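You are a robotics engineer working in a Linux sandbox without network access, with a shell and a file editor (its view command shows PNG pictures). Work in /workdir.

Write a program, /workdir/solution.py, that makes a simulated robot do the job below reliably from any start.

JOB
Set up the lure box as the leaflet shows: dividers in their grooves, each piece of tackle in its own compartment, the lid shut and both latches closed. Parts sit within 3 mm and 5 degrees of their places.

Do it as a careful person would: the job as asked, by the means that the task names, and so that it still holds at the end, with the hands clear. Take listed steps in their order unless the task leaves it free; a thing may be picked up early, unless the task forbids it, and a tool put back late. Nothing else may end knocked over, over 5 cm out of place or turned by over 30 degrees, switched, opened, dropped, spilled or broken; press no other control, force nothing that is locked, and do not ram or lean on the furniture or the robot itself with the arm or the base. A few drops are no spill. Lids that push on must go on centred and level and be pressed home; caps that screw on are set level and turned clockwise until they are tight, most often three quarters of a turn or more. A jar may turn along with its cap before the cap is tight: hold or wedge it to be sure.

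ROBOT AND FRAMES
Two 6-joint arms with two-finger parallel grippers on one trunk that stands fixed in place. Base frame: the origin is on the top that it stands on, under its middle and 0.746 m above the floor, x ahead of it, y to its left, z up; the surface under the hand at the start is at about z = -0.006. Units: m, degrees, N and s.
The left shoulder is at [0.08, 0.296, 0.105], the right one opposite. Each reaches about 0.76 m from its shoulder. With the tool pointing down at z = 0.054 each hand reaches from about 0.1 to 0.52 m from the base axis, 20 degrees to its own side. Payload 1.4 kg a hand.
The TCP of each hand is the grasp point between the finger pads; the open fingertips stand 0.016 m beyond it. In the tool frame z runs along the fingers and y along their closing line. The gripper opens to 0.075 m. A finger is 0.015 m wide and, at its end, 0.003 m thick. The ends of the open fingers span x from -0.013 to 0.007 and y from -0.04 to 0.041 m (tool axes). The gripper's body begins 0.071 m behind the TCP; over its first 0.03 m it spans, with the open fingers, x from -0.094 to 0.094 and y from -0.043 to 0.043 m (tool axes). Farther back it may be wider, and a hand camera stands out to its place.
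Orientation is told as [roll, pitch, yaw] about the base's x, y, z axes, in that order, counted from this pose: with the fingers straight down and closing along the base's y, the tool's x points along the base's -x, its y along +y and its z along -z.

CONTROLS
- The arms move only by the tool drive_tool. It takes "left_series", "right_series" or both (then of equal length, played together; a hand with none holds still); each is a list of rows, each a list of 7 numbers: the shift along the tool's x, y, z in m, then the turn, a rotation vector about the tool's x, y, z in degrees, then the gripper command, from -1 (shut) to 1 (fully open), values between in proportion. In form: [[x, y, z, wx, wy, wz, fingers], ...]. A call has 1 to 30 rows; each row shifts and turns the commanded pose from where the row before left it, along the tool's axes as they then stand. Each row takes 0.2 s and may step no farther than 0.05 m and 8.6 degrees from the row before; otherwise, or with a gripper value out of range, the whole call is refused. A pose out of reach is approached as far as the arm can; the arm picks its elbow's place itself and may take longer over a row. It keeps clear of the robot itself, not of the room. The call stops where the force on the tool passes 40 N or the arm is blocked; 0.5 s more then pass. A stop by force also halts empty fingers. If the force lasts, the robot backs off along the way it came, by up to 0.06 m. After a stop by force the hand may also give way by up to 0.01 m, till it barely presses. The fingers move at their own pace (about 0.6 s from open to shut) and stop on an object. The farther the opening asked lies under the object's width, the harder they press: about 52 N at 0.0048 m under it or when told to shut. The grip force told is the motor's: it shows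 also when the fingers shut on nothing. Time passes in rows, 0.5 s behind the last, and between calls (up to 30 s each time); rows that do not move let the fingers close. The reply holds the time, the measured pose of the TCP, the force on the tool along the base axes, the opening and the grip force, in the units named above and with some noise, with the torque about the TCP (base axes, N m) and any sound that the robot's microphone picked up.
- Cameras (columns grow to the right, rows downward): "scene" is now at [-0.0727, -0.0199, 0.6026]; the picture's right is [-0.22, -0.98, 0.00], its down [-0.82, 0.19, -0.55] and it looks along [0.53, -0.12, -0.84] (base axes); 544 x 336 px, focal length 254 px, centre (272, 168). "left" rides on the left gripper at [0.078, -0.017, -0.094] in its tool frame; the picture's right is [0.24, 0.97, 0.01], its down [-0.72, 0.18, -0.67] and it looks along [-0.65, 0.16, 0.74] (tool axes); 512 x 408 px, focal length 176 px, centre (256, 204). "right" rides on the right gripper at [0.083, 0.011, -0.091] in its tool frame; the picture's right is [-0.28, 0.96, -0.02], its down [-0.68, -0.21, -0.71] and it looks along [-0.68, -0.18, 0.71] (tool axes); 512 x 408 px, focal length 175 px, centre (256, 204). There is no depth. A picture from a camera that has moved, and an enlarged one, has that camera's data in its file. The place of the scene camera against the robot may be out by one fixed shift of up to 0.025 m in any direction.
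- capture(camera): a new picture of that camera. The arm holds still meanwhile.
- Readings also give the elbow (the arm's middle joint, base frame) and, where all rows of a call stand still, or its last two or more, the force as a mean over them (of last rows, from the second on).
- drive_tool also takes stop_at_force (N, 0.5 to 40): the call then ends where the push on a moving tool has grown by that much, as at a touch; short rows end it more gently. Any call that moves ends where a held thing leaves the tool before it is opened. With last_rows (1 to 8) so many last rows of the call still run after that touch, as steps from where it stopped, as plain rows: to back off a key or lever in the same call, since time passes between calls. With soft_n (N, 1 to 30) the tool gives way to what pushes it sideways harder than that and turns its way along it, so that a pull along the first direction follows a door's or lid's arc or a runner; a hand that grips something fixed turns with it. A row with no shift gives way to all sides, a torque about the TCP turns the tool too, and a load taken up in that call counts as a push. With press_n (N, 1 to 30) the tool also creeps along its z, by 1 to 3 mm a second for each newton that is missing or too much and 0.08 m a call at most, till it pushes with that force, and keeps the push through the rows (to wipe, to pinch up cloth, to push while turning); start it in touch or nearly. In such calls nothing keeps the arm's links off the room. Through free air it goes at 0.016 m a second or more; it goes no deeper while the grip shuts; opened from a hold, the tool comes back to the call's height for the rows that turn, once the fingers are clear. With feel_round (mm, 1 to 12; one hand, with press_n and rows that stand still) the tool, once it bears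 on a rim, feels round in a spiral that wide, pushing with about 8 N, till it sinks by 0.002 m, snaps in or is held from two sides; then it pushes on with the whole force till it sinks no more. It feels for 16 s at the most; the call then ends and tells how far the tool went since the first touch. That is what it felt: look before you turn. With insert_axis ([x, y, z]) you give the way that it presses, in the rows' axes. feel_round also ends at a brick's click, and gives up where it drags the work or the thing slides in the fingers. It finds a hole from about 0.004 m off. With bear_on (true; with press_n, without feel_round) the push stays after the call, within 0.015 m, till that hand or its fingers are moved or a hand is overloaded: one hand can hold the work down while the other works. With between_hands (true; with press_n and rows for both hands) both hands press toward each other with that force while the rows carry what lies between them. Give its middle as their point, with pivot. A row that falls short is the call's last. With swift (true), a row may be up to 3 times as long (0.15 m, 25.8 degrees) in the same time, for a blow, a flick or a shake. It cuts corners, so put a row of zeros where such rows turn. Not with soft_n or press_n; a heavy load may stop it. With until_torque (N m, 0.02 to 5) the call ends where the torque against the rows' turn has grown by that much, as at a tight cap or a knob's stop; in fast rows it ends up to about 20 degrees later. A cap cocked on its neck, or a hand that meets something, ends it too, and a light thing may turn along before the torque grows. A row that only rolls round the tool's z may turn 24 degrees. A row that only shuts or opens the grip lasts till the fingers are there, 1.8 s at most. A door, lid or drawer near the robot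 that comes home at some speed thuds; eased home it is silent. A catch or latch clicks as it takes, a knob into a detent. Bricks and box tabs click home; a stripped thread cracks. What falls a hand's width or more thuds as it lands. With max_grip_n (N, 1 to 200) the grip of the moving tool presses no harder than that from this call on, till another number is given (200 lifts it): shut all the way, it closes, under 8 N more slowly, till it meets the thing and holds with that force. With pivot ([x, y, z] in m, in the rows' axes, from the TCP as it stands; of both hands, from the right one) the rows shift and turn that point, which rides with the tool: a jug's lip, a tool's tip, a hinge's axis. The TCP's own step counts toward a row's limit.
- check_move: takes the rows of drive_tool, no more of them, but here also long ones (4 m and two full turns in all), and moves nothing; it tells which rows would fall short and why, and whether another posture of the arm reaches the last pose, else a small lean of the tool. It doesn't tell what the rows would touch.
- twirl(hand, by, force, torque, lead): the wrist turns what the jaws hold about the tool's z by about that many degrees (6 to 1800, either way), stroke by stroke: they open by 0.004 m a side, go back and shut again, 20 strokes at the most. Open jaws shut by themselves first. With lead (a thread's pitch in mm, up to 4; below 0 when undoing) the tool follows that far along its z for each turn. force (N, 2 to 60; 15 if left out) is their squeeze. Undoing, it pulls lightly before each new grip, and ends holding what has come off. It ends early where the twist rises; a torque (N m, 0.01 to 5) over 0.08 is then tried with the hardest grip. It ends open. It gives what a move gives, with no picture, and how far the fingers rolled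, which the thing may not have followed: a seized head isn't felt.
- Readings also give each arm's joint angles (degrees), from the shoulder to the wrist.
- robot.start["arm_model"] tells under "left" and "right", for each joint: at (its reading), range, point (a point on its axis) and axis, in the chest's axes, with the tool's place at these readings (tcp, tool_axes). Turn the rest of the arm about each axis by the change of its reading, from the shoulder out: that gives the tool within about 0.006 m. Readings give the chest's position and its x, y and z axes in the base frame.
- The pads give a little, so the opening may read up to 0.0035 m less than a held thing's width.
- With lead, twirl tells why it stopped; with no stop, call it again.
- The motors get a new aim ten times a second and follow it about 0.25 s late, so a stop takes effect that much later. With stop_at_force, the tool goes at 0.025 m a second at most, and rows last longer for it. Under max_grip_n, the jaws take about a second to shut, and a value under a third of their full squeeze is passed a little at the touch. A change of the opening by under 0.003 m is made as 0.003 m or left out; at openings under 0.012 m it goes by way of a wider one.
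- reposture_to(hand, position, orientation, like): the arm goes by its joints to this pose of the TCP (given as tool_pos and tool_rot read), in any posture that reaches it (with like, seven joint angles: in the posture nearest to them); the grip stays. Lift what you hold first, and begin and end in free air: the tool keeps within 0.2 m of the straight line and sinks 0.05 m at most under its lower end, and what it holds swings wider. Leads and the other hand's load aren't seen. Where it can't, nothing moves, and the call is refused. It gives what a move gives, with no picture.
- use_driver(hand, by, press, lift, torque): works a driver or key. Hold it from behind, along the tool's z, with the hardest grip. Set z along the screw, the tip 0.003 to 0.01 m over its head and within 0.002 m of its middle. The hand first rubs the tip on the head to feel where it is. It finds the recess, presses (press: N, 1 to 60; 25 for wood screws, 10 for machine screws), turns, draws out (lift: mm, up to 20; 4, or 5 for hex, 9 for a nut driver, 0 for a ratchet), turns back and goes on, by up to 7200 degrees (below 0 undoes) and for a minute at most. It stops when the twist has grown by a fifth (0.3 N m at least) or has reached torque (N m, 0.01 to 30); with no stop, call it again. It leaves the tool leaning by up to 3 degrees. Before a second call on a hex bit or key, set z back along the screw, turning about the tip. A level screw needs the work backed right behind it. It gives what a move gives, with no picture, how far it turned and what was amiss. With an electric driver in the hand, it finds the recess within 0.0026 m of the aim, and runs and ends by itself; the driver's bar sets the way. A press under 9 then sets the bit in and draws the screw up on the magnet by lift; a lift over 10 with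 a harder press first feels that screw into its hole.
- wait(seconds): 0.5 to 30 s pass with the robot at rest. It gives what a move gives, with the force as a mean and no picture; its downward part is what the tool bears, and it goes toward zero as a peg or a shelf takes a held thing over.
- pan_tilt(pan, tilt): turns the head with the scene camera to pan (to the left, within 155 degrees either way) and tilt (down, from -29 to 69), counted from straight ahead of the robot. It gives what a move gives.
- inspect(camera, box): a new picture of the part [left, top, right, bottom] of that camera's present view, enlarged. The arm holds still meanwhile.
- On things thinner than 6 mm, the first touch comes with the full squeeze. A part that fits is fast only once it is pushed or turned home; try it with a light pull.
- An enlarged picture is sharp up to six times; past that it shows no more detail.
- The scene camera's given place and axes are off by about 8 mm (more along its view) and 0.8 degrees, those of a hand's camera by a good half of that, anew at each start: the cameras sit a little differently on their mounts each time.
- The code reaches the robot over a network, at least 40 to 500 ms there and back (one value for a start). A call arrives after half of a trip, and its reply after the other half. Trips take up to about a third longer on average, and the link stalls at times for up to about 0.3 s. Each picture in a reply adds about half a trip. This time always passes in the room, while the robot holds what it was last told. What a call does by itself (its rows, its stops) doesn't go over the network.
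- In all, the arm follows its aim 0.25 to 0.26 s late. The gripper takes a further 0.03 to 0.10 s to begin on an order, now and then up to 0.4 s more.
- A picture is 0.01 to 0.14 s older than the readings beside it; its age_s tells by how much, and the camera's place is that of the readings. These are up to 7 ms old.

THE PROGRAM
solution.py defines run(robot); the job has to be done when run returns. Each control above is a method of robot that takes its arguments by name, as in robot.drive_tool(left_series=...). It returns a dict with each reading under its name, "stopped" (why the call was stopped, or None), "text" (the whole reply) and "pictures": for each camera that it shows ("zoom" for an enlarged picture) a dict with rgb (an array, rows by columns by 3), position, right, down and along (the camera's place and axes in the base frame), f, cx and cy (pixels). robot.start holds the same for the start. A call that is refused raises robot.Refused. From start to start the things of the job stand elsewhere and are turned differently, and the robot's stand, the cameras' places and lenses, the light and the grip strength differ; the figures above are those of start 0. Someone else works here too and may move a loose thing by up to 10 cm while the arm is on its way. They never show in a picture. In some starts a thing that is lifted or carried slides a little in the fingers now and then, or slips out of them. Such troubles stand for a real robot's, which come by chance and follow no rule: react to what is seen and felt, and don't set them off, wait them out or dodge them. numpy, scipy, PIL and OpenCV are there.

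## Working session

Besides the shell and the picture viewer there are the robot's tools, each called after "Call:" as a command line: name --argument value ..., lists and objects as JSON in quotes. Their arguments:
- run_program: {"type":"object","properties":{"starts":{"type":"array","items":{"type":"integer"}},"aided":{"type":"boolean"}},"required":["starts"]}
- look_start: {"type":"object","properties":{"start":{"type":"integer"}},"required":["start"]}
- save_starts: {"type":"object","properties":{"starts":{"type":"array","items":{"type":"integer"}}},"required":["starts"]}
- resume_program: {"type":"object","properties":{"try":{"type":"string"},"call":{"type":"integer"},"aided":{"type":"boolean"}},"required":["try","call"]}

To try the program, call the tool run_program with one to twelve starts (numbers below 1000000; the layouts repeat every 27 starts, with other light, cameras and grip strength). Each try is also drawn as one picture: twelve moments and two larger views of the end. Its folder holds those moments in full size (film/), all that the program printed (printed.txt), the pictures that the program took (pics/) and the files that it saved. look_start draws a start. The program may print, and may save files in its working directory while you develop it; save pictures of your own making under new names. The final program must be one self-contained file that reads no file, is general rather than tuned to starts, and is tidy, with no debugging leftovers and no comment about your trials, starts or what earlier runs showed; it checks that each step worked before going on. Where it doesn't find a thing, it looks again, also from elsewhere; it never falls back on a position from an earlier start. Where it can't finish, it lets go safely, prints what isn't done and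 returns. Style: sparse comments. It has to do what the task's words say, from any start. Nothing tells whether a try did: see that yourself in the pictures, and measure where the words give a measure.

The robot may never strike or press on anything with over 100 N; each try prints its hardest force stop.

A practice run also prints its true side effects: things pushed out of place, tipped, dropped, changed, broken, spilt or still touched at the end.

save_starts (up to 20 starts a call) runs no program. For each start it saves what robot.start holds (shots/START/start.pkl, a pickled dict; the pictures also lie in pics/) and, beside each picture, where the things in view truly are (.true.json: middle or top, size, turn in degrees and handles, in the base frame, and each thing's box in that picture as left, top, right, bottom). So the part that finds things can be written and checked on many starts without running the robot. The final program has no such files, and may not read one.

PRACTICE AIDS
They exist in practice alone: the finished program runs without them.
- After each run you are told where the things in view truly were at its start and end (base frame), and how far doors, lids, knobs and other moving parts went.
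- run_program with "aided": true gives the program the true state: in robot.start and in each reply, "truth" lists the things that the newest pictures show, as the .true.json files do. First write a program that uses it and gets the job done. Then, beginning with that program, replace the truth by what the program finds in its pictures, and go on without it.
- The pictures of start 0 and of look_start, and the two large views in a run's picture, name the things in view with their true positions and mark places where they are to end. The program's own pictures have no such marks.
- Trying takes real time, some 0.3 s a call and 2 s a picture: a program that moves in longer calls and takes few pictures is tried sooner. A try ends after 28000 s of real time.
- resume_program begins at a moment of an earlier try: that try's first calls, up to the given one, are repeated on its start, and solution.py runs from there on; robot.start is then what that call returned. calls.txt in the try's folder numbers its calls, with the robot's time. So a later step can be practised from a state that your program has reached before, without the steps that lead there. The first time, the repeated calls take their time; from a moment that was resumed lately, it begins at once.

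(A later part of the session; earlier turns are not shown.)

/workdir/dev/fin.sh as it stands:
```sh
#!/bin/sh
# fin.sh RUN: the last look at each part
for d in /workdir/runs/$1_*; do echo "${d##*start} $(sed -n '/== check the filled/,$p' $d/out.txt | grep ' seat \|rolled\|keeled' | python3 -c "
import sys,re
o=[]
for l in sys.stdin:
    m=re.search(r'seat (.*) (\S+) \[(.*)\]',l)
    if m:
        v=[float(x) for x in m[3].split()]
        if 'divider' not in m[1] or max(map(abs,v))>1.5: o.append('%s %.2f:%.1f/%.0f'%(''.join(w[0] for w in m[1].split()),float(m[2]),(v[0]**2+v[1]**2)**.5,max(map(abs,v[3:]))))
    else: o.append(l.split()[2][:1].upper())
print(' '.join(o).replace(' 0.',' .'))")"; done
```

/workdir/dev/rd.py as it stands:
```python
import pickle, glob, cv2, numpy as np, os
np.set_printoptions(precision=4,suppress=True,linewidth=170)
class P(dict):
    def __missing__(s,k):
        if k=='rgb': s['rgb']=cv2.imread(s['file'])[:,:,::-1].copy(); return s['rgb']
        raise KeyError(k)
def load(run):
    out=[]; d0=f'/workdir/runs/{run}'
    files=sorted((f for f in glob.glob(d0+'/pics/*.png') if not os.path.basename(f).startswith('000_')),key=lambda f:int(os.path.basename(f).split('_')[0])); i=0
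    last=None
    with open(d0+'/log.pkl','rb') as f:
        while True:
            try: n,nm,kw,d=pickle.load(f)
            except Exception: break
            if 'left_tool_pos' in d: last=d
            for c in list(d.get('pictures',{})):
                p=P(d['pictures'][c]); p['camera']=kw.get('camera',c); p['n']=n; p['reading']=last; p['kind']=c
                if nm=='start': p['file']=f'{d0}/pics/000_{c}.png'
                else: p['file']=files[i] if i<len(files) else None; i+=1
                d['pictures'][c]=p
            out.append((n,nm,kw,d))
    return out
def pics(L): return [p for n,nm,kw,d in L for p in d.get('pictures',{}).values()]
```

Call:
run_program --starts '[495,488,475,474,448,498,499,500]'

```text
start 495: the program ran to its end; ended at 1619 s after 921 calls; force stops 0; side effects: none; picture: runs/062_start495/film.png
truly, at the start (base frame, m): lure box middle [0.311, -0.098, 0.013], turned -50.0 degrees; divider middle [0.492, -0.238, 0.016], turned -40.0 degrees; divider middle [0.518, -0.259, 0.016], turned -40.0 degrees; divider middle [0.531, -0.293, 0.016], turned -40.0 degrees; divider middle [0.57, -0.303, 0.016], turned -40.0 degrees; divider middle [0.596, -0.325, 0.016], turned -40.0 degrees; divider middle [0.622, -0.347, 0.016], turned -40.0 degrees; round bobber middle [0.428, -0.007, 0.008], turned 4.0 degrees; split shot tub middle [0.437, -0.375, 0.005], turned 59.0 degrees; round bobber middle [0.629, -0.214, 0.008], turned -62.0 degrees; swivel tub middle [0.328, -0.34, 0.005], turned 132.0 degrees; leader spool middle [0.19, 0.146, 0.0], turned -86.0 degrees; small crankbait middle [0.043, -0.134, 0.0], turned -10.0 degrees; small crankbait middle [0.199, -0.171, 0.0], turned 152.0 degrees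; small crankbait middle [0.031, 0.138, 0.0], turned -93.0 degrees; lure box lid middle [0.423, -0.004, 0.102], turned to 130.0 degrees (shut 0.0, open 130.0)
truly, at the end (base frame, m): lure box middle [0.325, -0.082, 0.013], turned -51.0 degrees; divider middle [0.239, -0.038, 0.014], turned -51.0 degrees; divider middle [0.267, -0.072, 0.014], turned -51.0 degrees; divider middle [0.295, -0.107, 0.014], turned -51.0 degrees; divider middle [0.322, -0.141, 0.014], turned -51.0 degrees; divider middle [0.332, -0.02, 0.014], turned -51.0 degrees; divider middle [0.387, -0.089, 0.014], turned -51.0 degrees; round bobber middle [0.225, -0.021, 0.012], turned -21.0 degrees; split shot tub middle [0.253, -0.055, 0.009], turned -172.0 degrees; round bobber middle [0.281, -0.089, 0.012], turned -143.0 degrees; swivel tub middle [0.307, -0.124, 0.009], turned -98.0 degrees; leader spool middle [0.35, -0.177, 0.004], turned -93.0 degrees; small crankbait middle [0.302, 0.013, 0.004], turned -51.0 degrees; small crankbait middle [0.358, -0.056, 0.004], turned -51.0 degrees; small crankbait middle [0.415, -0.124, 0.004], turned -52.0 degrees
truly, parts that move: lure box lid turns from 0 (shut) to 130 (open) degrees: 130 at the start, -0 to 130 on the way, -0 at the end; right lure box latch turns from 0 (shut) to 70 (open) degrees: 70 at the start, -0 to 70 on the way, -0 at the end; left lure box latch turns from 0 (shut) to 70 (open) degrees: 70 at the start, -0 to 70 on the way, -0 at the end
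END 1892 214 353

start 488: the program ran to its end; ended at 1249 s after 804 calls; force stops 0; side effects: none; picture: runs/062_start488/film.png
truly, at the start (base frame, m): lure box middle [0.319, -0.143, 0.017], turned -44.0 degrees; divider middle [0.421, -0.301, 0.02], turned -38.0 degrees; divider middle [0.448, -0.322, 0.02], turned -38.0 degrees; divider middle [0.475, -0.343, 0.02], turned -38.0 degrees; divider middle [0.501, -0.364, 0.02], turned -38.0 degrees; divider middle [0.528, -0.385, 0.02], turned -38.0 degrees; divider middle [0.554, -0.407, 0.02], turned -38.0 degrees; round bobber middle [0.327, -0.357, 0.011], turned 179.0 degrees; split shot tub middle [0.249, -0.25, 0.008], turned 87.0 degrees; round bobber middle [0.416, -0.532, 0.011], turned 133.0 degrees; swivel tub middle [0.114, -0.057, 0.008], turned -123.0 degrees; leader spool middle [0.53, -0.562, 0.003], turned -38.0 degrees; small crankbait middle [0.324, 0.048, 0.003], turned 139.0 degrees; small crankbait middle [0.14, 0.081, 0.003], turned -143.0 degrees; small crankbait middle [0.202, -0.329, 0.003], turned 24.0 degrees; right lure box latch middle [0.301, -0.268, 0.022], turned to 70.0 degrees (shut 0.0, open 70.0)
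truly, at the end (base frame, m): lure box middle [0.319, -0.144, 0.017], turned -44.0 degrees; divider middle [0.229, -0.11, 0.018], turned -44.0 degrees; divider middle [0.26, -0.141, 0.018], turned -44.0 degrees; divider middle [0.292, -0.171, 0.018], turned -44.0 degrees; divider middle [0.324, -0.202, 0.018], turned -44.0 degrees; divider middle [0.318, -0.08, 0.018], turned -44.0 degrees; divider middle [0.382, -0.142, 0.018], turned -44.0 degrees; round bobber middle [0.211, -0.094, 0.015], turned -45.0 degrees; split shot tub middle [0.244, -0.125, 0.012], turned 72.0 degrees; round bobber middle [0.275, -0.156, 0.015], turned 89.0 degrees; swivel tub middle [0.307, -0.186, 0.012], turned 163.0 degrees; leader spool middle [0.356, -0.232, 0.007], turned 53.0 degrees; small crankbait middle [0.285, -0.052, 0.007], turned -44.0 degrees; small crankbait middle [0.349, -0.114, 0.007], turned -45.0 degrees; small crankbait middle [0.412, -0.174, 0.007], turned -45.0 degrees
truly, parts that move: right lure box latch turns from 0 (shut) to 70 (open) degrees: 70 at the start, -0 to 70 on the way, -0 at the end; lure box lid turns from 0 (shut) to 130 (open) degrees: 130 at the start, 84 to 130 on the way, 84 at the end; left lure box latch turns from 0 (shut) to 70 (open) degrees: 70 at the start, -0 to 70 on the way, -0 at the end
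END 1521 183 354

start 475: the program ran to its end; ended at 1102 s after 728 calls; force stops 0; side effects: none; picture: runs/062_start475/film.png
truly, at the start (base frame, m): lure box middle [0.314, -0.123, 0.016], turned -63.0 degrees; divider middle [0.227, -0.36, 0.019], turned -88.0 degrees; divider middle [0.242, -0.393, 0.019], turned -88.0 degrees; divider middle [0.244, -0.427, 0.019], turned -88.0 degrees; divider middle [0.245, -0.461, 0.019], turned -88.0 degrees; divider middle [0.262, -0.494, 0.019], turned -89.0 degrees; divider middle [0.247, -0.529, 0.019], turned -88.0 degrees; round bobber middle [0.044, -0.085, 0.01], turned -6.0 degrees; split shot tub middle [0.389, -0.494, 0.007], turned -177.0 degrees; round bobber middle [0.189, -0.185, 0.01], turned -149.0 degrees; swivel tub middle [0.436, -0.277, 0.007], turned 96.0 degrees; leader spool middle [0.52, -0.49, 0.002], turned -42.0 degrees; small crankbait middle [0.165, 0.09, 0.002], turned -20.0 degrees; small crankbait middle [0.275, 0.15, 0.002], turned 28.0 degrees; small crankbait middle [0.063, 0.14, 0.002], turned -164.0 degrees; divider block middle [0.244, -0.443, 0.002], turned -88.0 degrees
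truly, at the end (base frame, m): lure box middle [0.316, -0.122, 0.016], turned -63.0 degrees; divider middle [0.261, -0.1, 0.017], turned -63.0 degrees; divider middle [0.302, -0.179, 0.017], turned -63.0 degrees; divider middle [0.336, -0.062, 0.017], turned -63.0 degrees; divider middle [0.241, -0.061, 0.017], turned -63.0 degrees; divider middle [0.376, -0.141, 0.017], turned -63.0 degrees; divider middle [0.281, -0.139, 0.017], turned -63.0 degrees; round bobber middle [0.231, -0.04, 0.014], turned -22.0 degrees; split shot tub middle [0.25, -0.082, 0.011], turned -58.0 degrees; round bobber middle [0.271, -0.121, 0.014], turned -31.0 degrees; swivel tub middle [0.291, -0.159, 0.011], turned 34.0 degrees; leader spool middle [0.323, -0.218, 0.006], turned -14.0 degrees; small crankbait middle [0.315, -0.025, 0.006], turned -63.0 degrees; small crankbait middle [0.354, -0.103, 0.006], turned -63.0 degrees; small crankbait middle [0.394, -0.182, 0.006], turned -64.0 degrees; pine post middle [-0.119, -0.832, 0.01], turned -141.0 degrees
truly, parts that move: right lure box latch turns from 0 (shut) to 70 (open) degrees: 70 at the start, -0 to 70 on the way, -0 at the end; left lure box latch turns from 0 (shut) to 70 (open) degrees: 70 at the start, -0 to 70 on the way, -0 at the end; lure box lid turns from 0 (shut) to 130 (open) degrees: 130 at the start, -0 to 130 on the way, -0 at the end
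END 1323 131 358

start 474: the program ran to its end; ended at 1356 s after 820 calls; force stops 0; side effects: none; picture: runs/062_start474/film.png
truly, at the start (base frame, m): lure box middle [0.332, -0.118, 0.016], turned -38.0 degrees; divider middle [0.422, -0.283, 0.019], turned -31.0 degrees; divider middle [0.451, -0.3, 0.019], turned -31.0 degrees; divider middle [0.48, -0.318, 0.019], turned -31.0 degrees; divider middle [0.509, -0.336, 0.019], turned -31.0 degrees; divider middle [0.538, -0.353, 0.019], turned -31.0 degrees; divider middle [0.567, -0.371, 0.019], turned -31.0 degrees; round bobber middle [0.223, -0.231, 0.01], turned -156.0 degrees; split shot tub middle [0.127, 0.075, 0.007], turned -57.0 degrees; round bobber middle [0.147, -0.239, 0.01], turned -139.0 degrees; swivel tub middle [0.537, -0.235, 0.007], turned -10.0 degrees; leader spool middle [0.427, -0.527, 0.002], turned 37.0 degrees; small crankbait middle [0.361, 0.073, 0.002], turned 115.0 degrees; small crankbait middle [0.175, 0.166, 0.002], turned -122.0 degrees; small crankbait middle [0.091, -0.15, 0.002], turned -87.0 degrees; right lure box latch middle [0.329, -0.245, 0.022], turned to 70.0 degrees (shut 0.0, open 70.0)
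truly, at the end (base frame, m): lure box middle [0.333, -0.117, 0.016], turned -50.0 degrees; divider middle [0.276, -0.108, 0.017], turned -50.0 degrees; divider middle [0.247, -0.074, 0.017], turned -50.0 degrees; divider middle [0.304, -0.142, 0.017], turned -50.0 degrees; divider middle [0.332, -0.176, 0.017], turned 130.0 degrees; divider middle [0.34, -0.055, 0.017], turned -50.0 degrees; divider middle [0.396, -0.122, 0.017], turned -50.0 degrees; round bobber middle [0.234, -0.058, 0.014], turned -28.0 degrees; split shot tub middle [0.262, -0.09, 0.011], turned -108.0 degrees; round bobber middle [0.29, -0.125, 0.014], turned -130.0 degrees; swivel tub middle [0.317, -0.159, 0.011], turned -60.0 degrees; leader spool middle [0.361, -0.21, 0.006], turned 30.0 degrees; small crankbait middle [0.31, -0.023, 0.006], turned -51.0 degrees; small crankbait middle [0.366, -0.089, 0.006], turned -50.0 degrees; small crankbait middle [0.423, -0.159, 0.006], turned -50.0 degrees
truly, parts that move: right lure box latch turns from 0 (shut) to 70 (open) degrees: 70 at the start, -0 to 70 on the way, -0 at the end; lure box lid turns from 0 (shut) to 130 (open) degrees: 130 at the start, -0 to 130 on the way, -0 at the end; left lure box latch turns from 0 (shut) to 70 (open) degrees: 70 at the start, -0 to 70 on the way, -0 at the end
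END 1598 159 353

start 448: the program ran to its end; ended at 1327 s after 678 calls; force stops 0; side effects: none; picture: runs/062_start448/film.png
truly, at the start (base frame, m): lure box middle [0.314, -0.123, 0.021], turned -63.0 degrees; divider middle [0.227, -0.36, 0.024], turned -88.0 degrees; divider middle [0.242, -0.393, 0.024], turned -88.0 degrees; divider middle [0.244, -0.427, 0.024], turned -88.0 degrees; divider middle [0.245, -0.461, 0.024], turned -88.0 degrees; divider middle [0.262, -0.494, 0.024], turned -89.0 degrees; divider middle [0.247, -0.529, 0.024], turned -88.0 degrees; round bobber middle [0.044, -0.085, 0.016], turned -6.0 degrees; split shot tub middle [0.389, -0.494, 0.013], turned -177.0 degrees; round bobber middle [0.189, -0.185, 0.016], turned -149.0 degrees; swivel tub middle [0.436, -0.277, 0.013], turned 96.0 degrees; leader spool middle [0.52, -0.49, 0.008], turned -42.0 degrees; small crankbait middle [0.165, 0.09, 0.008], turned -20.0 degrees; small crankbait middle [0.275, 0.15, 0.008], turned 28.0 degrees; small crankbait middle [0.063, 0.14, 0.008], turned -164.0 degrees; divider block middle [0.244, -0.443, 0.008], turned -88.0 degrees
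truly, at the end (base frame, m): lure box middle [0.315, -0.123, 0.021], turned -62.0 degrees; divider middle [0.26, -0.102, 0.022], turned -62.0 degrees; divider middle [0.334, -0.063, 0.022], turned -62.0 degrees; divider middle [0.375, -0.142, 0.022], turned -62.0 degrees; divider middle [0.281, -0.141, 0.022], turned -62.0 degrees; divider middle [0.301, -0.18, 0.022], turned -62.0 degrees; divider middle [0.24, -0.063, 0.022], turned -63.0 degrees; round bobber middle [0.228, -0.043, 0.02], turned -22.0 degrees; split shot tub middle [0.25, -0.083, 0.017], turned -59.0 degrees; round bobber middle [0.27, -0.122, 0.02], turned -31.0 degrees; swivel tub middle [0.29, -0.16, 0.017], turned 34.0 degrees; leader spool middle [0.323, -0.219, 0.012], turned -14.0 degrees; small crankbait middle [0.312, -0.026, 0.012], turned -62.0 degrees; small crankbait middle [0.354, -0.104, 0.012], turned -62.0 degrees; small crankbait middle [0.394, -0.182, 0.012], turned -62.0 degrees; pine post middle [-0.119, -0.832, 0.016], turned -141.0 degrees
truly, parts that move: right lure box latch turns from 0 (shut) to 70 (open) degrees: 70 at the start, -0 to 70 on the way, -0 at the end; left lure box latch turns from 0 (shut) to 70 (open) degrees: 70 at the start, -0 to 70 on the way, -0 at the end; lure box lid turns from 0 (shut) to 130 (open) degrees: 130 at the start, -0 to 130 on the way, -0 at the end
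END 1503 135 352

start 498: the program ran to its end; ended at 1454 s after 902 calls; force stops 0; side effects: none; picture: runs/062_start498/film.png
truly, at the start (base frame, m): lure box middle [0.278, 0.016, 0.017], turned -15.0 degrees; divider middle [0.434, -0.163, 0.02], turned 5.0 degrees; divider middle [0.467, -0.16, 0.02], turned 5.0 degrees; divider middle [0.501, -0.157, 0.02], turned 5.0 degrees; divider middle [0.535, -0.154, 0.02], turned 5.0 degrees; divider middle [0.569, -0.151, 0.02], turned 5.0 degrees; divider middle [0.603, -0.148, 0.02], turned 5.0 degrees; round bobber middle [0.502, -0.324, 0.011], turned 70.0 degrees; split shot tub middle [0.458, -0.297, 0.008], turned 46.0 degrees; round bobber middle [0.72, -0.185, 0.011], turned -35.0 degrees; swivel tub middle [0.141, 0.171, 0.008], turned 91.0 degrees; leader spool middle [0.344, -0.204, 0.003], turned -130.0 degrees; small crankbait middle [0.279, -0.199, 0.003], turned -121.0 degrees; small crankbait middle [-0.024, 0.106, 0.003], turned 157.0 degrees; small crankbait middle [0.102, -0.14, 0.003], turned 11.0 degrees; lure box lid middle [0.315, 0.158, 0.105], turned to 130.0 degrees (shut 0.0, open 130.0)
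truly, at the end (base frame, m): lure box middle [0.277, 0.016, 0.017], turned -15.0 degrees; divider middle [0.225, -0.01, 0.018], turned -15.0 degrees; divider middle [0.182, 0.001, 0.018], turned -14.0 degrees; divider middle [0.267, -0.021, 0.018], turned 165.0 degrees; divider middle [0.31, -0.032, 0.018], turned -15.0 degrees; divider middle [0.246, 0.071, 0.018], turned -15.0 degrees; divider middle [0.331, 0.049, 0.018], turned -15.0 degrees; round bobber middle [0.161, 0.006, 0.015], turned -112.0 degrees; split shot tub middle [0.203, -0.005, 0.012], turned 32.0 degrees; round bobber middle [0.246, -0.017, 0.015], turned 160.0 degrees; swivel tub middle [0.289, -0.026, 0.012], turned 17.0 degrees; leader spool middle [0.352, -0.043, 0.007], turned -54.0 degrees; small crankbait middle [0.204, 0.079, 0.007], turned -15.0 degrees; small crankbait middle [0.289, 0.057, 0.007], turned -14.0 degrees; small crankbait middle [0.372, 0.036, 0.007], turned -15.0 degrees; lure box lid middle [0.277, 0.018, 0.041], turned to -0.0 degrees (shut 0.0, open 130.0)
truly, parts that move: lure box lid turns from 0 (shut) to 130 (open) degrees: 130 at the start, -0 to 130 on the way, -0 at the end; left lure box latch turns from 0 (shut) to 70 (open) degrees: 70 at the start, -0 to 70 on the way, -0 at the end; right lure box latch turns from 0 (shut) to 70 (open) degrees: 70 at the start, -0 to 70 on the way, -0 at the end
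END 1660 169 353

start 499: the program ran to its end; ended at 1170 s after 802 calls; force stops 0; side effects: none; picture: runs/062_start499/film.png
truly, at the start (base frame, m): lure box middle [0.283, -0.579, 0.015], turned -93.0 degrees; divider middle [0.07, -0.755, 0.018], turned -113.0 degrees; divider middle [0.056, -0.786, 0.018], turned -113.0 degrees; divider middle [0.043, -0.817, 0.018], turned -113.0 degrees; divider middle [0.029, -0.848, 0.018], turned -113.0 degrees; divider middle [0.016, -0.88, 0.018], turned -113.0 degrees; divider middle [0.002, -0.911, 0.018], turned -113.0 degrees; split shot tub middle [0.333, -0.807, 0.007], turned 66.0 degrees; round bobber middle [0.166, -0.743, 0.01], turned 80.0 degrees; leader spool middle [0.229, -0.808, 0.002], turned -5.0 degrees; small crankbait middle [0.307, -0.39, 0.002], turned -166.0 degrees; small crankbait middle [0.102, -0.489, 0.002], turned 41.0 degrees; small crankbait middle [0.225, -0.251, 0.002], turned 117.0 degrees; lure lower shell middle [0.268, 0.277, 0.017], turned -96.0 degrees; treble hook middle [0.291, 0.459, 0.002], turned -102.0 degrees; lead weight middle [0.339, 0.075, 0.004], turned -64.0 degrees
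truly, at the end (base frame, m): lure box middle [0.283, -0.582, 0.015], turned -80.0 degrees; divider middle [0.23, -0.502, 0.016], turned 100.0 degrees; divider middle [0.237, -0.545, 0.016], turned 100.0 degrees; divider middle [0.32, -0.531, 0.016], turned -80.0 degrees; divider middle [0.335, -0.618, 0.016], turned -80.0 degrees; round bobber middle [0.228, -0.479, 0.014], turned -68.0 degrees; split shot tub middle [0.236, -0.524, 0.011], turned 74.0 degrees; small crankbait middle [0.31, -0.488, 0.006], turned -81.0 degrees; small crankbait middle [0.325, -0.574, 0.006], turned -81.0 degrees; lure lower shell middle [0.268, 0.277, 0.017], turned -96.0 degrees; treble hook middle [0.291, 0.459, 0.002], turned -102.0 degrees; lead weight middle [0.314, 0.082, 0.004], turned -96.0 degrees; lead weight middle [0.339, 0.075, 0.004], turned -64.0 degrees; leaflet middle [0.68, 0.237, 0.136], turned -96.0 degrees; brass rattle middle [0.267, 0.081, 0.004], turned -96.0 degrees; treble hook middle [0.296, 0.517, 0.002], turned -97.0 degrees
truly, parts that move: left lure box latch turns from 0 (shut) to 70 (open) degrees: 70 at the start, -0 to 70 on the way, -0 at the end; right lure box latch turns from 0 (shut) to 70 (open) degrees: 70 at the start, -0 to 70 on the way, -0 at the end; lure box lid turns from 0 (shut) to 130 (open) degrees: 130 at the start, -0 to 130 on the way, -0 at the end
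END 1432 179 352

start 500: the program ran to its end; ended at 4144 s after 2894 calls; force stops 0; side effects: none; picture: runs/062_start500/film.png
truly, at the start (base frame, m): lure box middle [0.365, -0.132, 0.019], turned -49.0 degrees; divider middle [0.353, -0.404, 0.022], turned -50.0 degrees; divider middle [0.366, -0.436, 0.022], turned -50.0 degrees; divider middle [0.397, -0.455, 0.022], turned -50.0 degrees; divider middle [0.419, -0.481, 0.022], turned -50.0 degrees; divider middle [0.44, -0.506, 0.022], turned -50.0 degrees; divider middle [0.463, -0.533, 0.022], turned -50.0 degrees; round bobber middle [0.561, -0.323, 0.014], turned 123.0 degrees; split shot tub middle [0.227, 0.006, 0.011], turned 20.0 degrees; round bobber middle [0.519, -0.439, 0.014], turned 95.0 degrees; swivel tub middle [0.649, -0.326, 0.011], turned 152.0 degrees; leader spool middle [0.228, -0.378, 0.006], turned 114.0 degrees; small crankbait middle [0.094, -0.071, 0.006], turned -152.0 degrees; small crankbait middle [0.231, 0.112, 0.006], turned -171.0 degrees; small crankbait middle [0.156, -0.218, 0.006], turned 2.0 degrees; lure box lid middle [0.476, -0.036, 0.108], turned to 130.0 degrees (shut 0.0, open 130.0)
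truly, at the end (base frame, m): lure box middle [0.357, -0.129, 0.019], turned -51.0 degrees; divider middle [0.364, -0.067, 0.02], turned -51.0 degrees; divider middle [0.327, -0.153, 0.02], turned -51.0 degrees; divider middle [0.356, -0.188, 0.02], turned -51.0 degrees; divider middle [0.3, -0.119, 0.02], turned 129.0 degrees; divider middle [0.272, -0.085, 0.02], turned 129.0 degrees; divider middle [0.42, -0.134, 0.02], turned -51.0 degrees; round bobber middle [0.259, -0.068, 0.018], turned -107.0 degrees; split shot tub middle [0.285, -0.102, 0.015], turned -31.0 degrees; round bobber middle [0.314, -0.135, 0.018], turned 44.0 degrees; swivel tub middle [0.339, -0.165, 0.016], turned -143.0 degrees; leader spool middle [0.228, -0.378, 0.006], turned 114.0 degrees; small crankbait middle [0.094, -0.071, 0.006], turned -152.0 degrees; small crankbait middle [0.231, 0.112, 0.006], turned -171.0 degrees; small crankbait middle [0.156, -0.218, 0.006], turned 2.0 degrees; lure box lid middle [0.471, -0.036, 0.108], turned to 130.0 degrees (shut 0.0, open 130.0)
truly, parts that move: lure box lid turns from 0 (shut) to 130 (open) degrees: 130 at the start, 130 to 130 on the way, 130 at the end; right lure box latch turns from 0 (shut) to 70 (open) degrees: 70 at the start, 70 to 70 on the way, 70 at the end; left lure box latch turns from 0 (shut) to 70 (open) degrees: 70 at the start, 70 to 70 on the way, 70 at the end
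Could not stow the swivel tub: the swivel tub is not to be seen.
Not done: stow the swivel tub; stow the leader spool; stow the orange crankbait; stow the blue crankbait; stow the white crankbait; check the filled box; shut the lid; close the left latch; close the right latch.
END 4027 409 352
```

```bash
cd /workdir && python3 dev/st.py 062 2>&1 | cut -c1-220 | head -90; sh dev/fin.sh 062 | cut -c1-250
```

```text
448 675 | rb@219 T:e is no free way for right arm | sl@616 H:thud | ll@641 H:click+
474 817 | oc@468 SLIDE:box 8 T: crankbait is not where it was many T: crankbait is not where it was | sl@759 H:thud | ll@786 H:click+
475 725 | cd@218 T:box is not where it was | rb@227 T:e is no free way for right arm | wc@551 T: crankbait is not where it was | sl@647 H:thud | ll@687 H:click+
488 801 | oc@423 STOPPED:anded pose is now measured one LOST: T:crankbait slipped from fingers T: crankbait is not where it was many T:t get hold of orange crankbait T: crankbait is not where it was | bc@673 SHORT: | sl@
495 918 | d6@252 SLIDE:rack  | rb@304 SLIDE:box 1 many | wc@718 T: crankbait is not where it was | bb@796 SLIDE:box 9 | sl@864 H:thud | ll@886 H:click+
498 899 | d5@163 SLIDE:rack  | rb@277 T:red bobber is not where it was | yb@440 many | st@469 T:did not get hold of swivel tub | bb@743 SLIDE:rack  | cs@823 many | sl@847 H:thud | ll@869 H:click+
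499 799 | d4@177 SLIDE:rack + | rb@293 SLIDE:box 8 T:red bobber is not where it was many | st@429 T:t shot tub is not where it was | bb@720 SLIDE:rack  | sl@751 H:thud | ll@770 H:click+
500 2891 | st@338 STOPPED:anded pose is now measured one LOST: T:wivel tub slipped from fingers T:swivel tub is not where it was many T:swivel tub is not where it was+ T:e is no free way for right arm T:swivel tub is not
448 d .40:0.8/0 rb .59:0.9/0 sst .50:1.1/0 yb .56:0.5/0 st .57:1.1/0 ls .41:0.5/0 oc .42:0.2/0 bc .47:0.5/1 wc .50:0.7/0
474 d .73:0.3/0 rb .62:2.4/0 sst .66:1.0/0 yb .60:0.2/0 st .58:0.7/0 ls .32:0.9/0 oc .50:0.4/0 bc .46:1.3/1 wc .50:1.3/1 rb .62:1.6/0 rb .52:1.3/0
475 d .80:0.4/0 rb .74:1.6/0 sst .74:1.3/0 yb .70:1.2/0 st .82:0.6/0 ls .37:1.5/0 oc .52:0.5/0 bc .52:0.7/0 wc .58:0.9/2
488 d .68:0.2/0 d .59:0.5/0 d .50:0.3/0 d .71:0.1/0 rb .65:2.2/0 sst .69:1.1/0 yb .61:1.6/0 st .54:0.7/0 ls .35:1.4/0 oc .53:1.5/0 bc .54:0.2/1 wc .56:1.0/1 rb .65:1.1/0
495 rb .63:2.5/0 sst .60:0.2/0 yb .65:0.3/0 st .44:1.2/0 ls .34:1.8/0 oc .51:1.4/1 bc .46:0.1/0 wc .48:4.7/1 rb .63:2.4/0 rb .58:0.4/0 wc .46:4.1/1 wc .46:1.2/1
498 d .79:0.2/0 d .66:0.5/0 d .56:0.2/1 rb .64:1.6/0 sst .69:1.8/0 yb .64:2.1/0 st .62:0.6/0 ls .46:1.2/0 oc .58:1.1/0 bc .61:2.7/1 wc .59:1.1/0 bc .52:2.0/0 bc .50:2.1/0 bc .52:1.9/0 bc .49:2.4/1 bc .52:1.6/2 bc .50:2.8/1 bc .52:2.4/1 bc .49:1.6/1
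499 d .39:0.5/0 rb .64:1.5/0 sst .43:1.6/0 yb .58:1.1/0 st .46:1.1/0 ls .34:0.9/0 oc .49:1.4/0 bc .53:2.1/0 wc .52:0.8/0
500 
```

View /workdir/runs/062_start500/film.png

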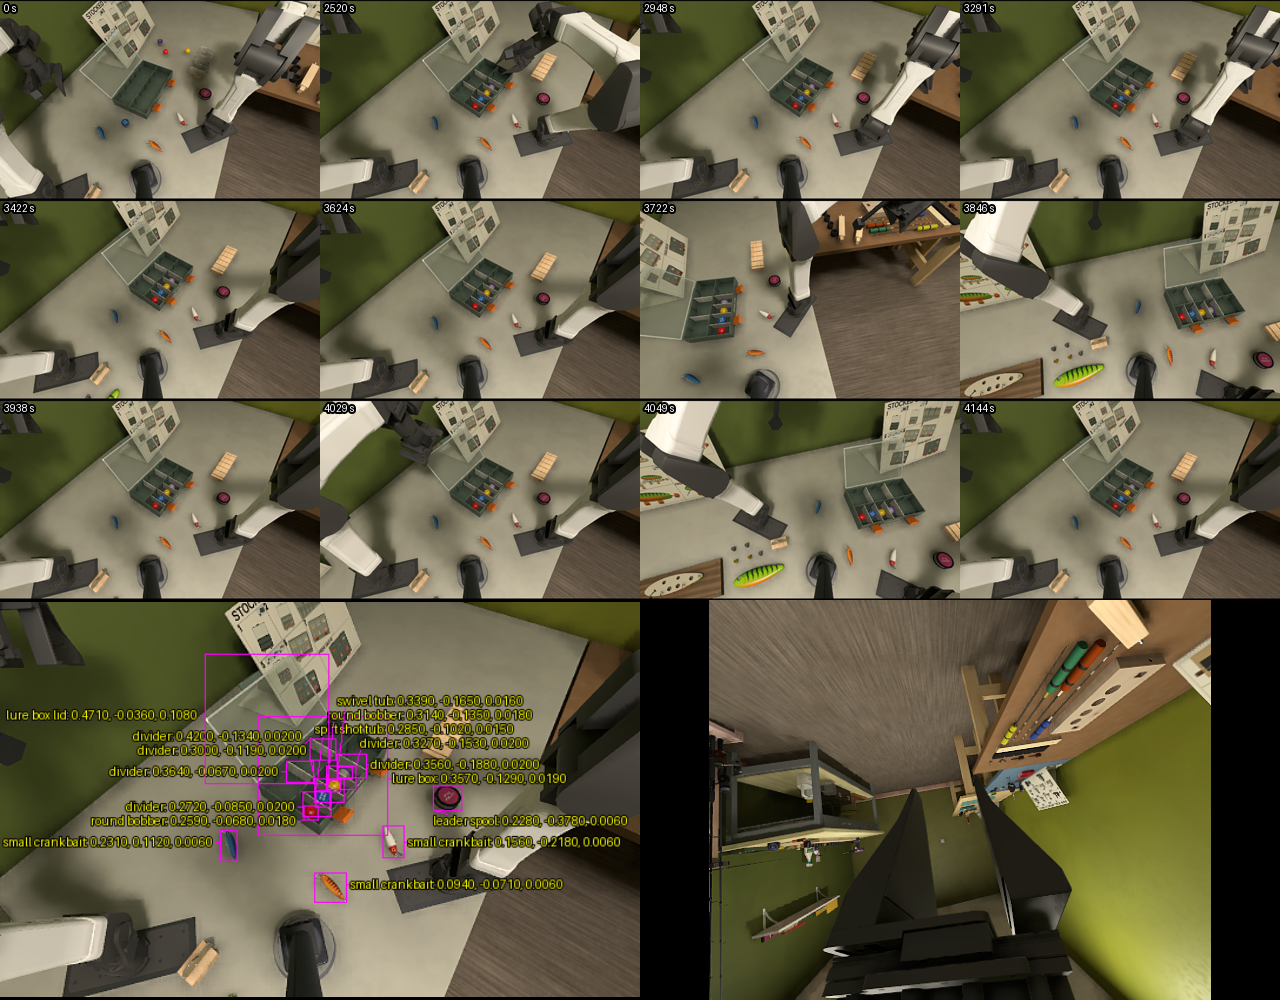

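```bash
cd /workdir && grep -n "" runs/062_start500/out.txt | grep -n -i "swivel\|LOST\|Trouble\|STOPPED" | head -40 | cut -c1-260; cat dev/sh.sh; cat dev/v.py | head -30
```

```text
22:22:47 76 found swivel tub [ 0.648 -0.327 -0.002] 0.000 0.988 0.684
228:228:303 526 == stow the swivel tub
229:229:303 526 plan swivel tub 12.920 13.550 -inf
234:234:315 551 take swivel tub 12.920 right (-36, 0, 0, 0) 12.920 moved [ 0.9 -2.3  0.2  0.   0.   0. ] 
236:236:318 555 take swivel tub 12.920 right (-36, 0, 0, 0) 12.920 moved [-0.1  2.   1.7  0.   0.   0. ] 
240:240:328 580 plan swivel tub 14.000 13.550 16.260
243:243:331 582 take swivel tub 13.550 right (-15, 0, 0, 0) 13.550 moved [ 7.2 -0.9 -0.2  0.   0.   0. ] 
245:245:334 585 take swivel tub 13.550 right (-15, 0, 0, 0) 13.550 moved [-0.2 -0.  -0.1  0.   0.   0. ] 
247:247:338 597 STOPPED stopped in row 11 (right hand): the held thing left the tool; the commanded pose is now the measured one
248:248:338 597 LOST swivel tub 0.000 ght joints allow a turn about the tool's z of: [120.0, -110.0]
252:252:stopped in row 11 (right hand): the held thing left the tool; the commanded pose is now the measured one
253:253:338 597 TROUBLE the swivel tub slipped from the fingers
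257:257:348 613 seat swivel tub -0.008 [-4.3 -0.6 -0.   0.   0.  -0. ] 
258:258:352 617 found swivel tub [ 0.496 -0.305 -0.002] 0.000 0.650 0.200
260:260:360 629 found swivel tub [ 0.498 -0.31  -0.002] 0.000 0.529 0.213
261:261:366 633 found swivel tub [ 0.491 -0.302 -0.002] 0.000 0.665 0.220
262:262:372 637 found swivel tub [ 0.493 -0.303 -0.002] 0.000 0.626 0.237
268:268:411 694 found swivel tub [ 0.491 -0.301 -0.002] 0.000 0.736 0.154
269:269:411 694 found swivel tub [ 0.498 -0.305 -0.002] 0.000 0.715 0.209
283:283:457 771 found swivel tub [ 0.497 -0.295 -0.001] 0.000 0.695 0.349
284:284:459 774 plan swivel tub 14.000 13.550 16.260
289:289:474 798 found swivel tub [ 0.491 -0.309 -0.001] 0.000 0.528 0.206
290:290:480 803 found swivel tub [ 0.492 -0.303 -0.001] 0.000 0.663 0.214
291:291:486 807 found swivel tub [ 0.493 -0.304 -0.001] 0.000 0.614 0.230
296:296:508 837 found swivel tub [ 0.495 -0.288 -0.001] 0.000 0.680 0.214
301:301:536 873 TROUBLE the swivel tub is not where it was
302:302:536 873 plan swivel tub 14.000 13.411 16.108
305:305:543 880 found swivel tub [ 0.493 -0.302 -0.001] 0.000 0.575 0.142
307:307:550 890 found swivel tub [ 0.496 -0.31  -0.001] 0.000 0.534 0.230
308:308:550 890 found swivel tub [ 0.494 -0.309 -0.001] 0.000 0.534 0.216
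309:309:556 895 found swivel tub [ 0.491 -0.302 -0.001] 0.000 0.668 0.223
310:310:562 899 found swivel tub [ 0.493 -0.304 -0.001] 0.000 0.618 0.258
311:311:564 902 TROUBLE the swivel tub is not where it was
312:312:564 902 plan swivel tub 14.000 13.411 16.108
316:316:578 922 found swivel tub [ 0.496 -0.31  -0.001] 0.000 0.525 0.221
317:317:578 922 found swivel tub [ 0.495 -0.309 -0.001] 0.000 0.525 0.209
318:318:584 926 found swivel tub [ 0.491 -0.302 -0.001] 0.000 0.667 0.222
319:319:590 930 found swivel tub [ 0.493 -0.304 -0.001] 0.000 0.610 0.234
324:324:612 960 found swivel tub [ 0.496 -0.289 -0.001] 0.000 0.683 0.215
329:329:640 997 TROUBLE the swivel tub is not where it was
#!/bin/sh
# sh.sh run from to [exclude]
awk -v a=$2 -v b=$3 '$1>=a && $1<=b' /workdir/runs/$1/out.txt | grep -v " go \| box \| cal ${4:+\|$4}" | awk '{$2="";print}' | sed 's/ \+/ /g; s/est-truth/E/; s/crankbait/bait/; s/\[ /[/g; s/ \]/]/g; s/-0\. /0 /g; s/\b0\. /0 /g; s/ yaw 0.0//; s/ tilt 0$//; s/ None//' | cut -c1-160
"""v.py run call... : the pictures of these calls"""
import sys
from rd import *
import os
if os.path.exists('/tmp/a.png'): os.remove('/tmp/a.png')
def sheet(ims,w=480,h=380,per=3):
    out=[]
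    for im in ims:
        k=min(w/im.shape[1],h/im.shape[0]); im=cv2.resize(im,None,fx=k,fy=k,interpolation=cv2.INTER_AREA); out.append(cv2.copyMakeBorder(im,0,h+1-im.shape[0],0,w+1-im.shape[1],0))
    out+=[out[0]*0]*(-len(out)%per if len(out)>per else 0)
    cv2.imwrite('/tmp/a.png',np.vstack([np.hstack(out[i:i+per]) for i in range(0,len(out),per)]))
if __name__=='__main__':
    ims=[]
    for a in sys.argv[1:]:
        if '_' in a: P={p['n']:p for p in pics(load(a))}; continue
        a=str(min(P,key=lambda n:abs(n-int(a)-.1))); im=cv2.imread(P[int(a)]['file']); im=(255*(im/255)**.75).astype('u1'); cv2.putText(im,a,(5,20),0,.6,(255,0,255),2); ims.append(im)
    sheet(ims)
```

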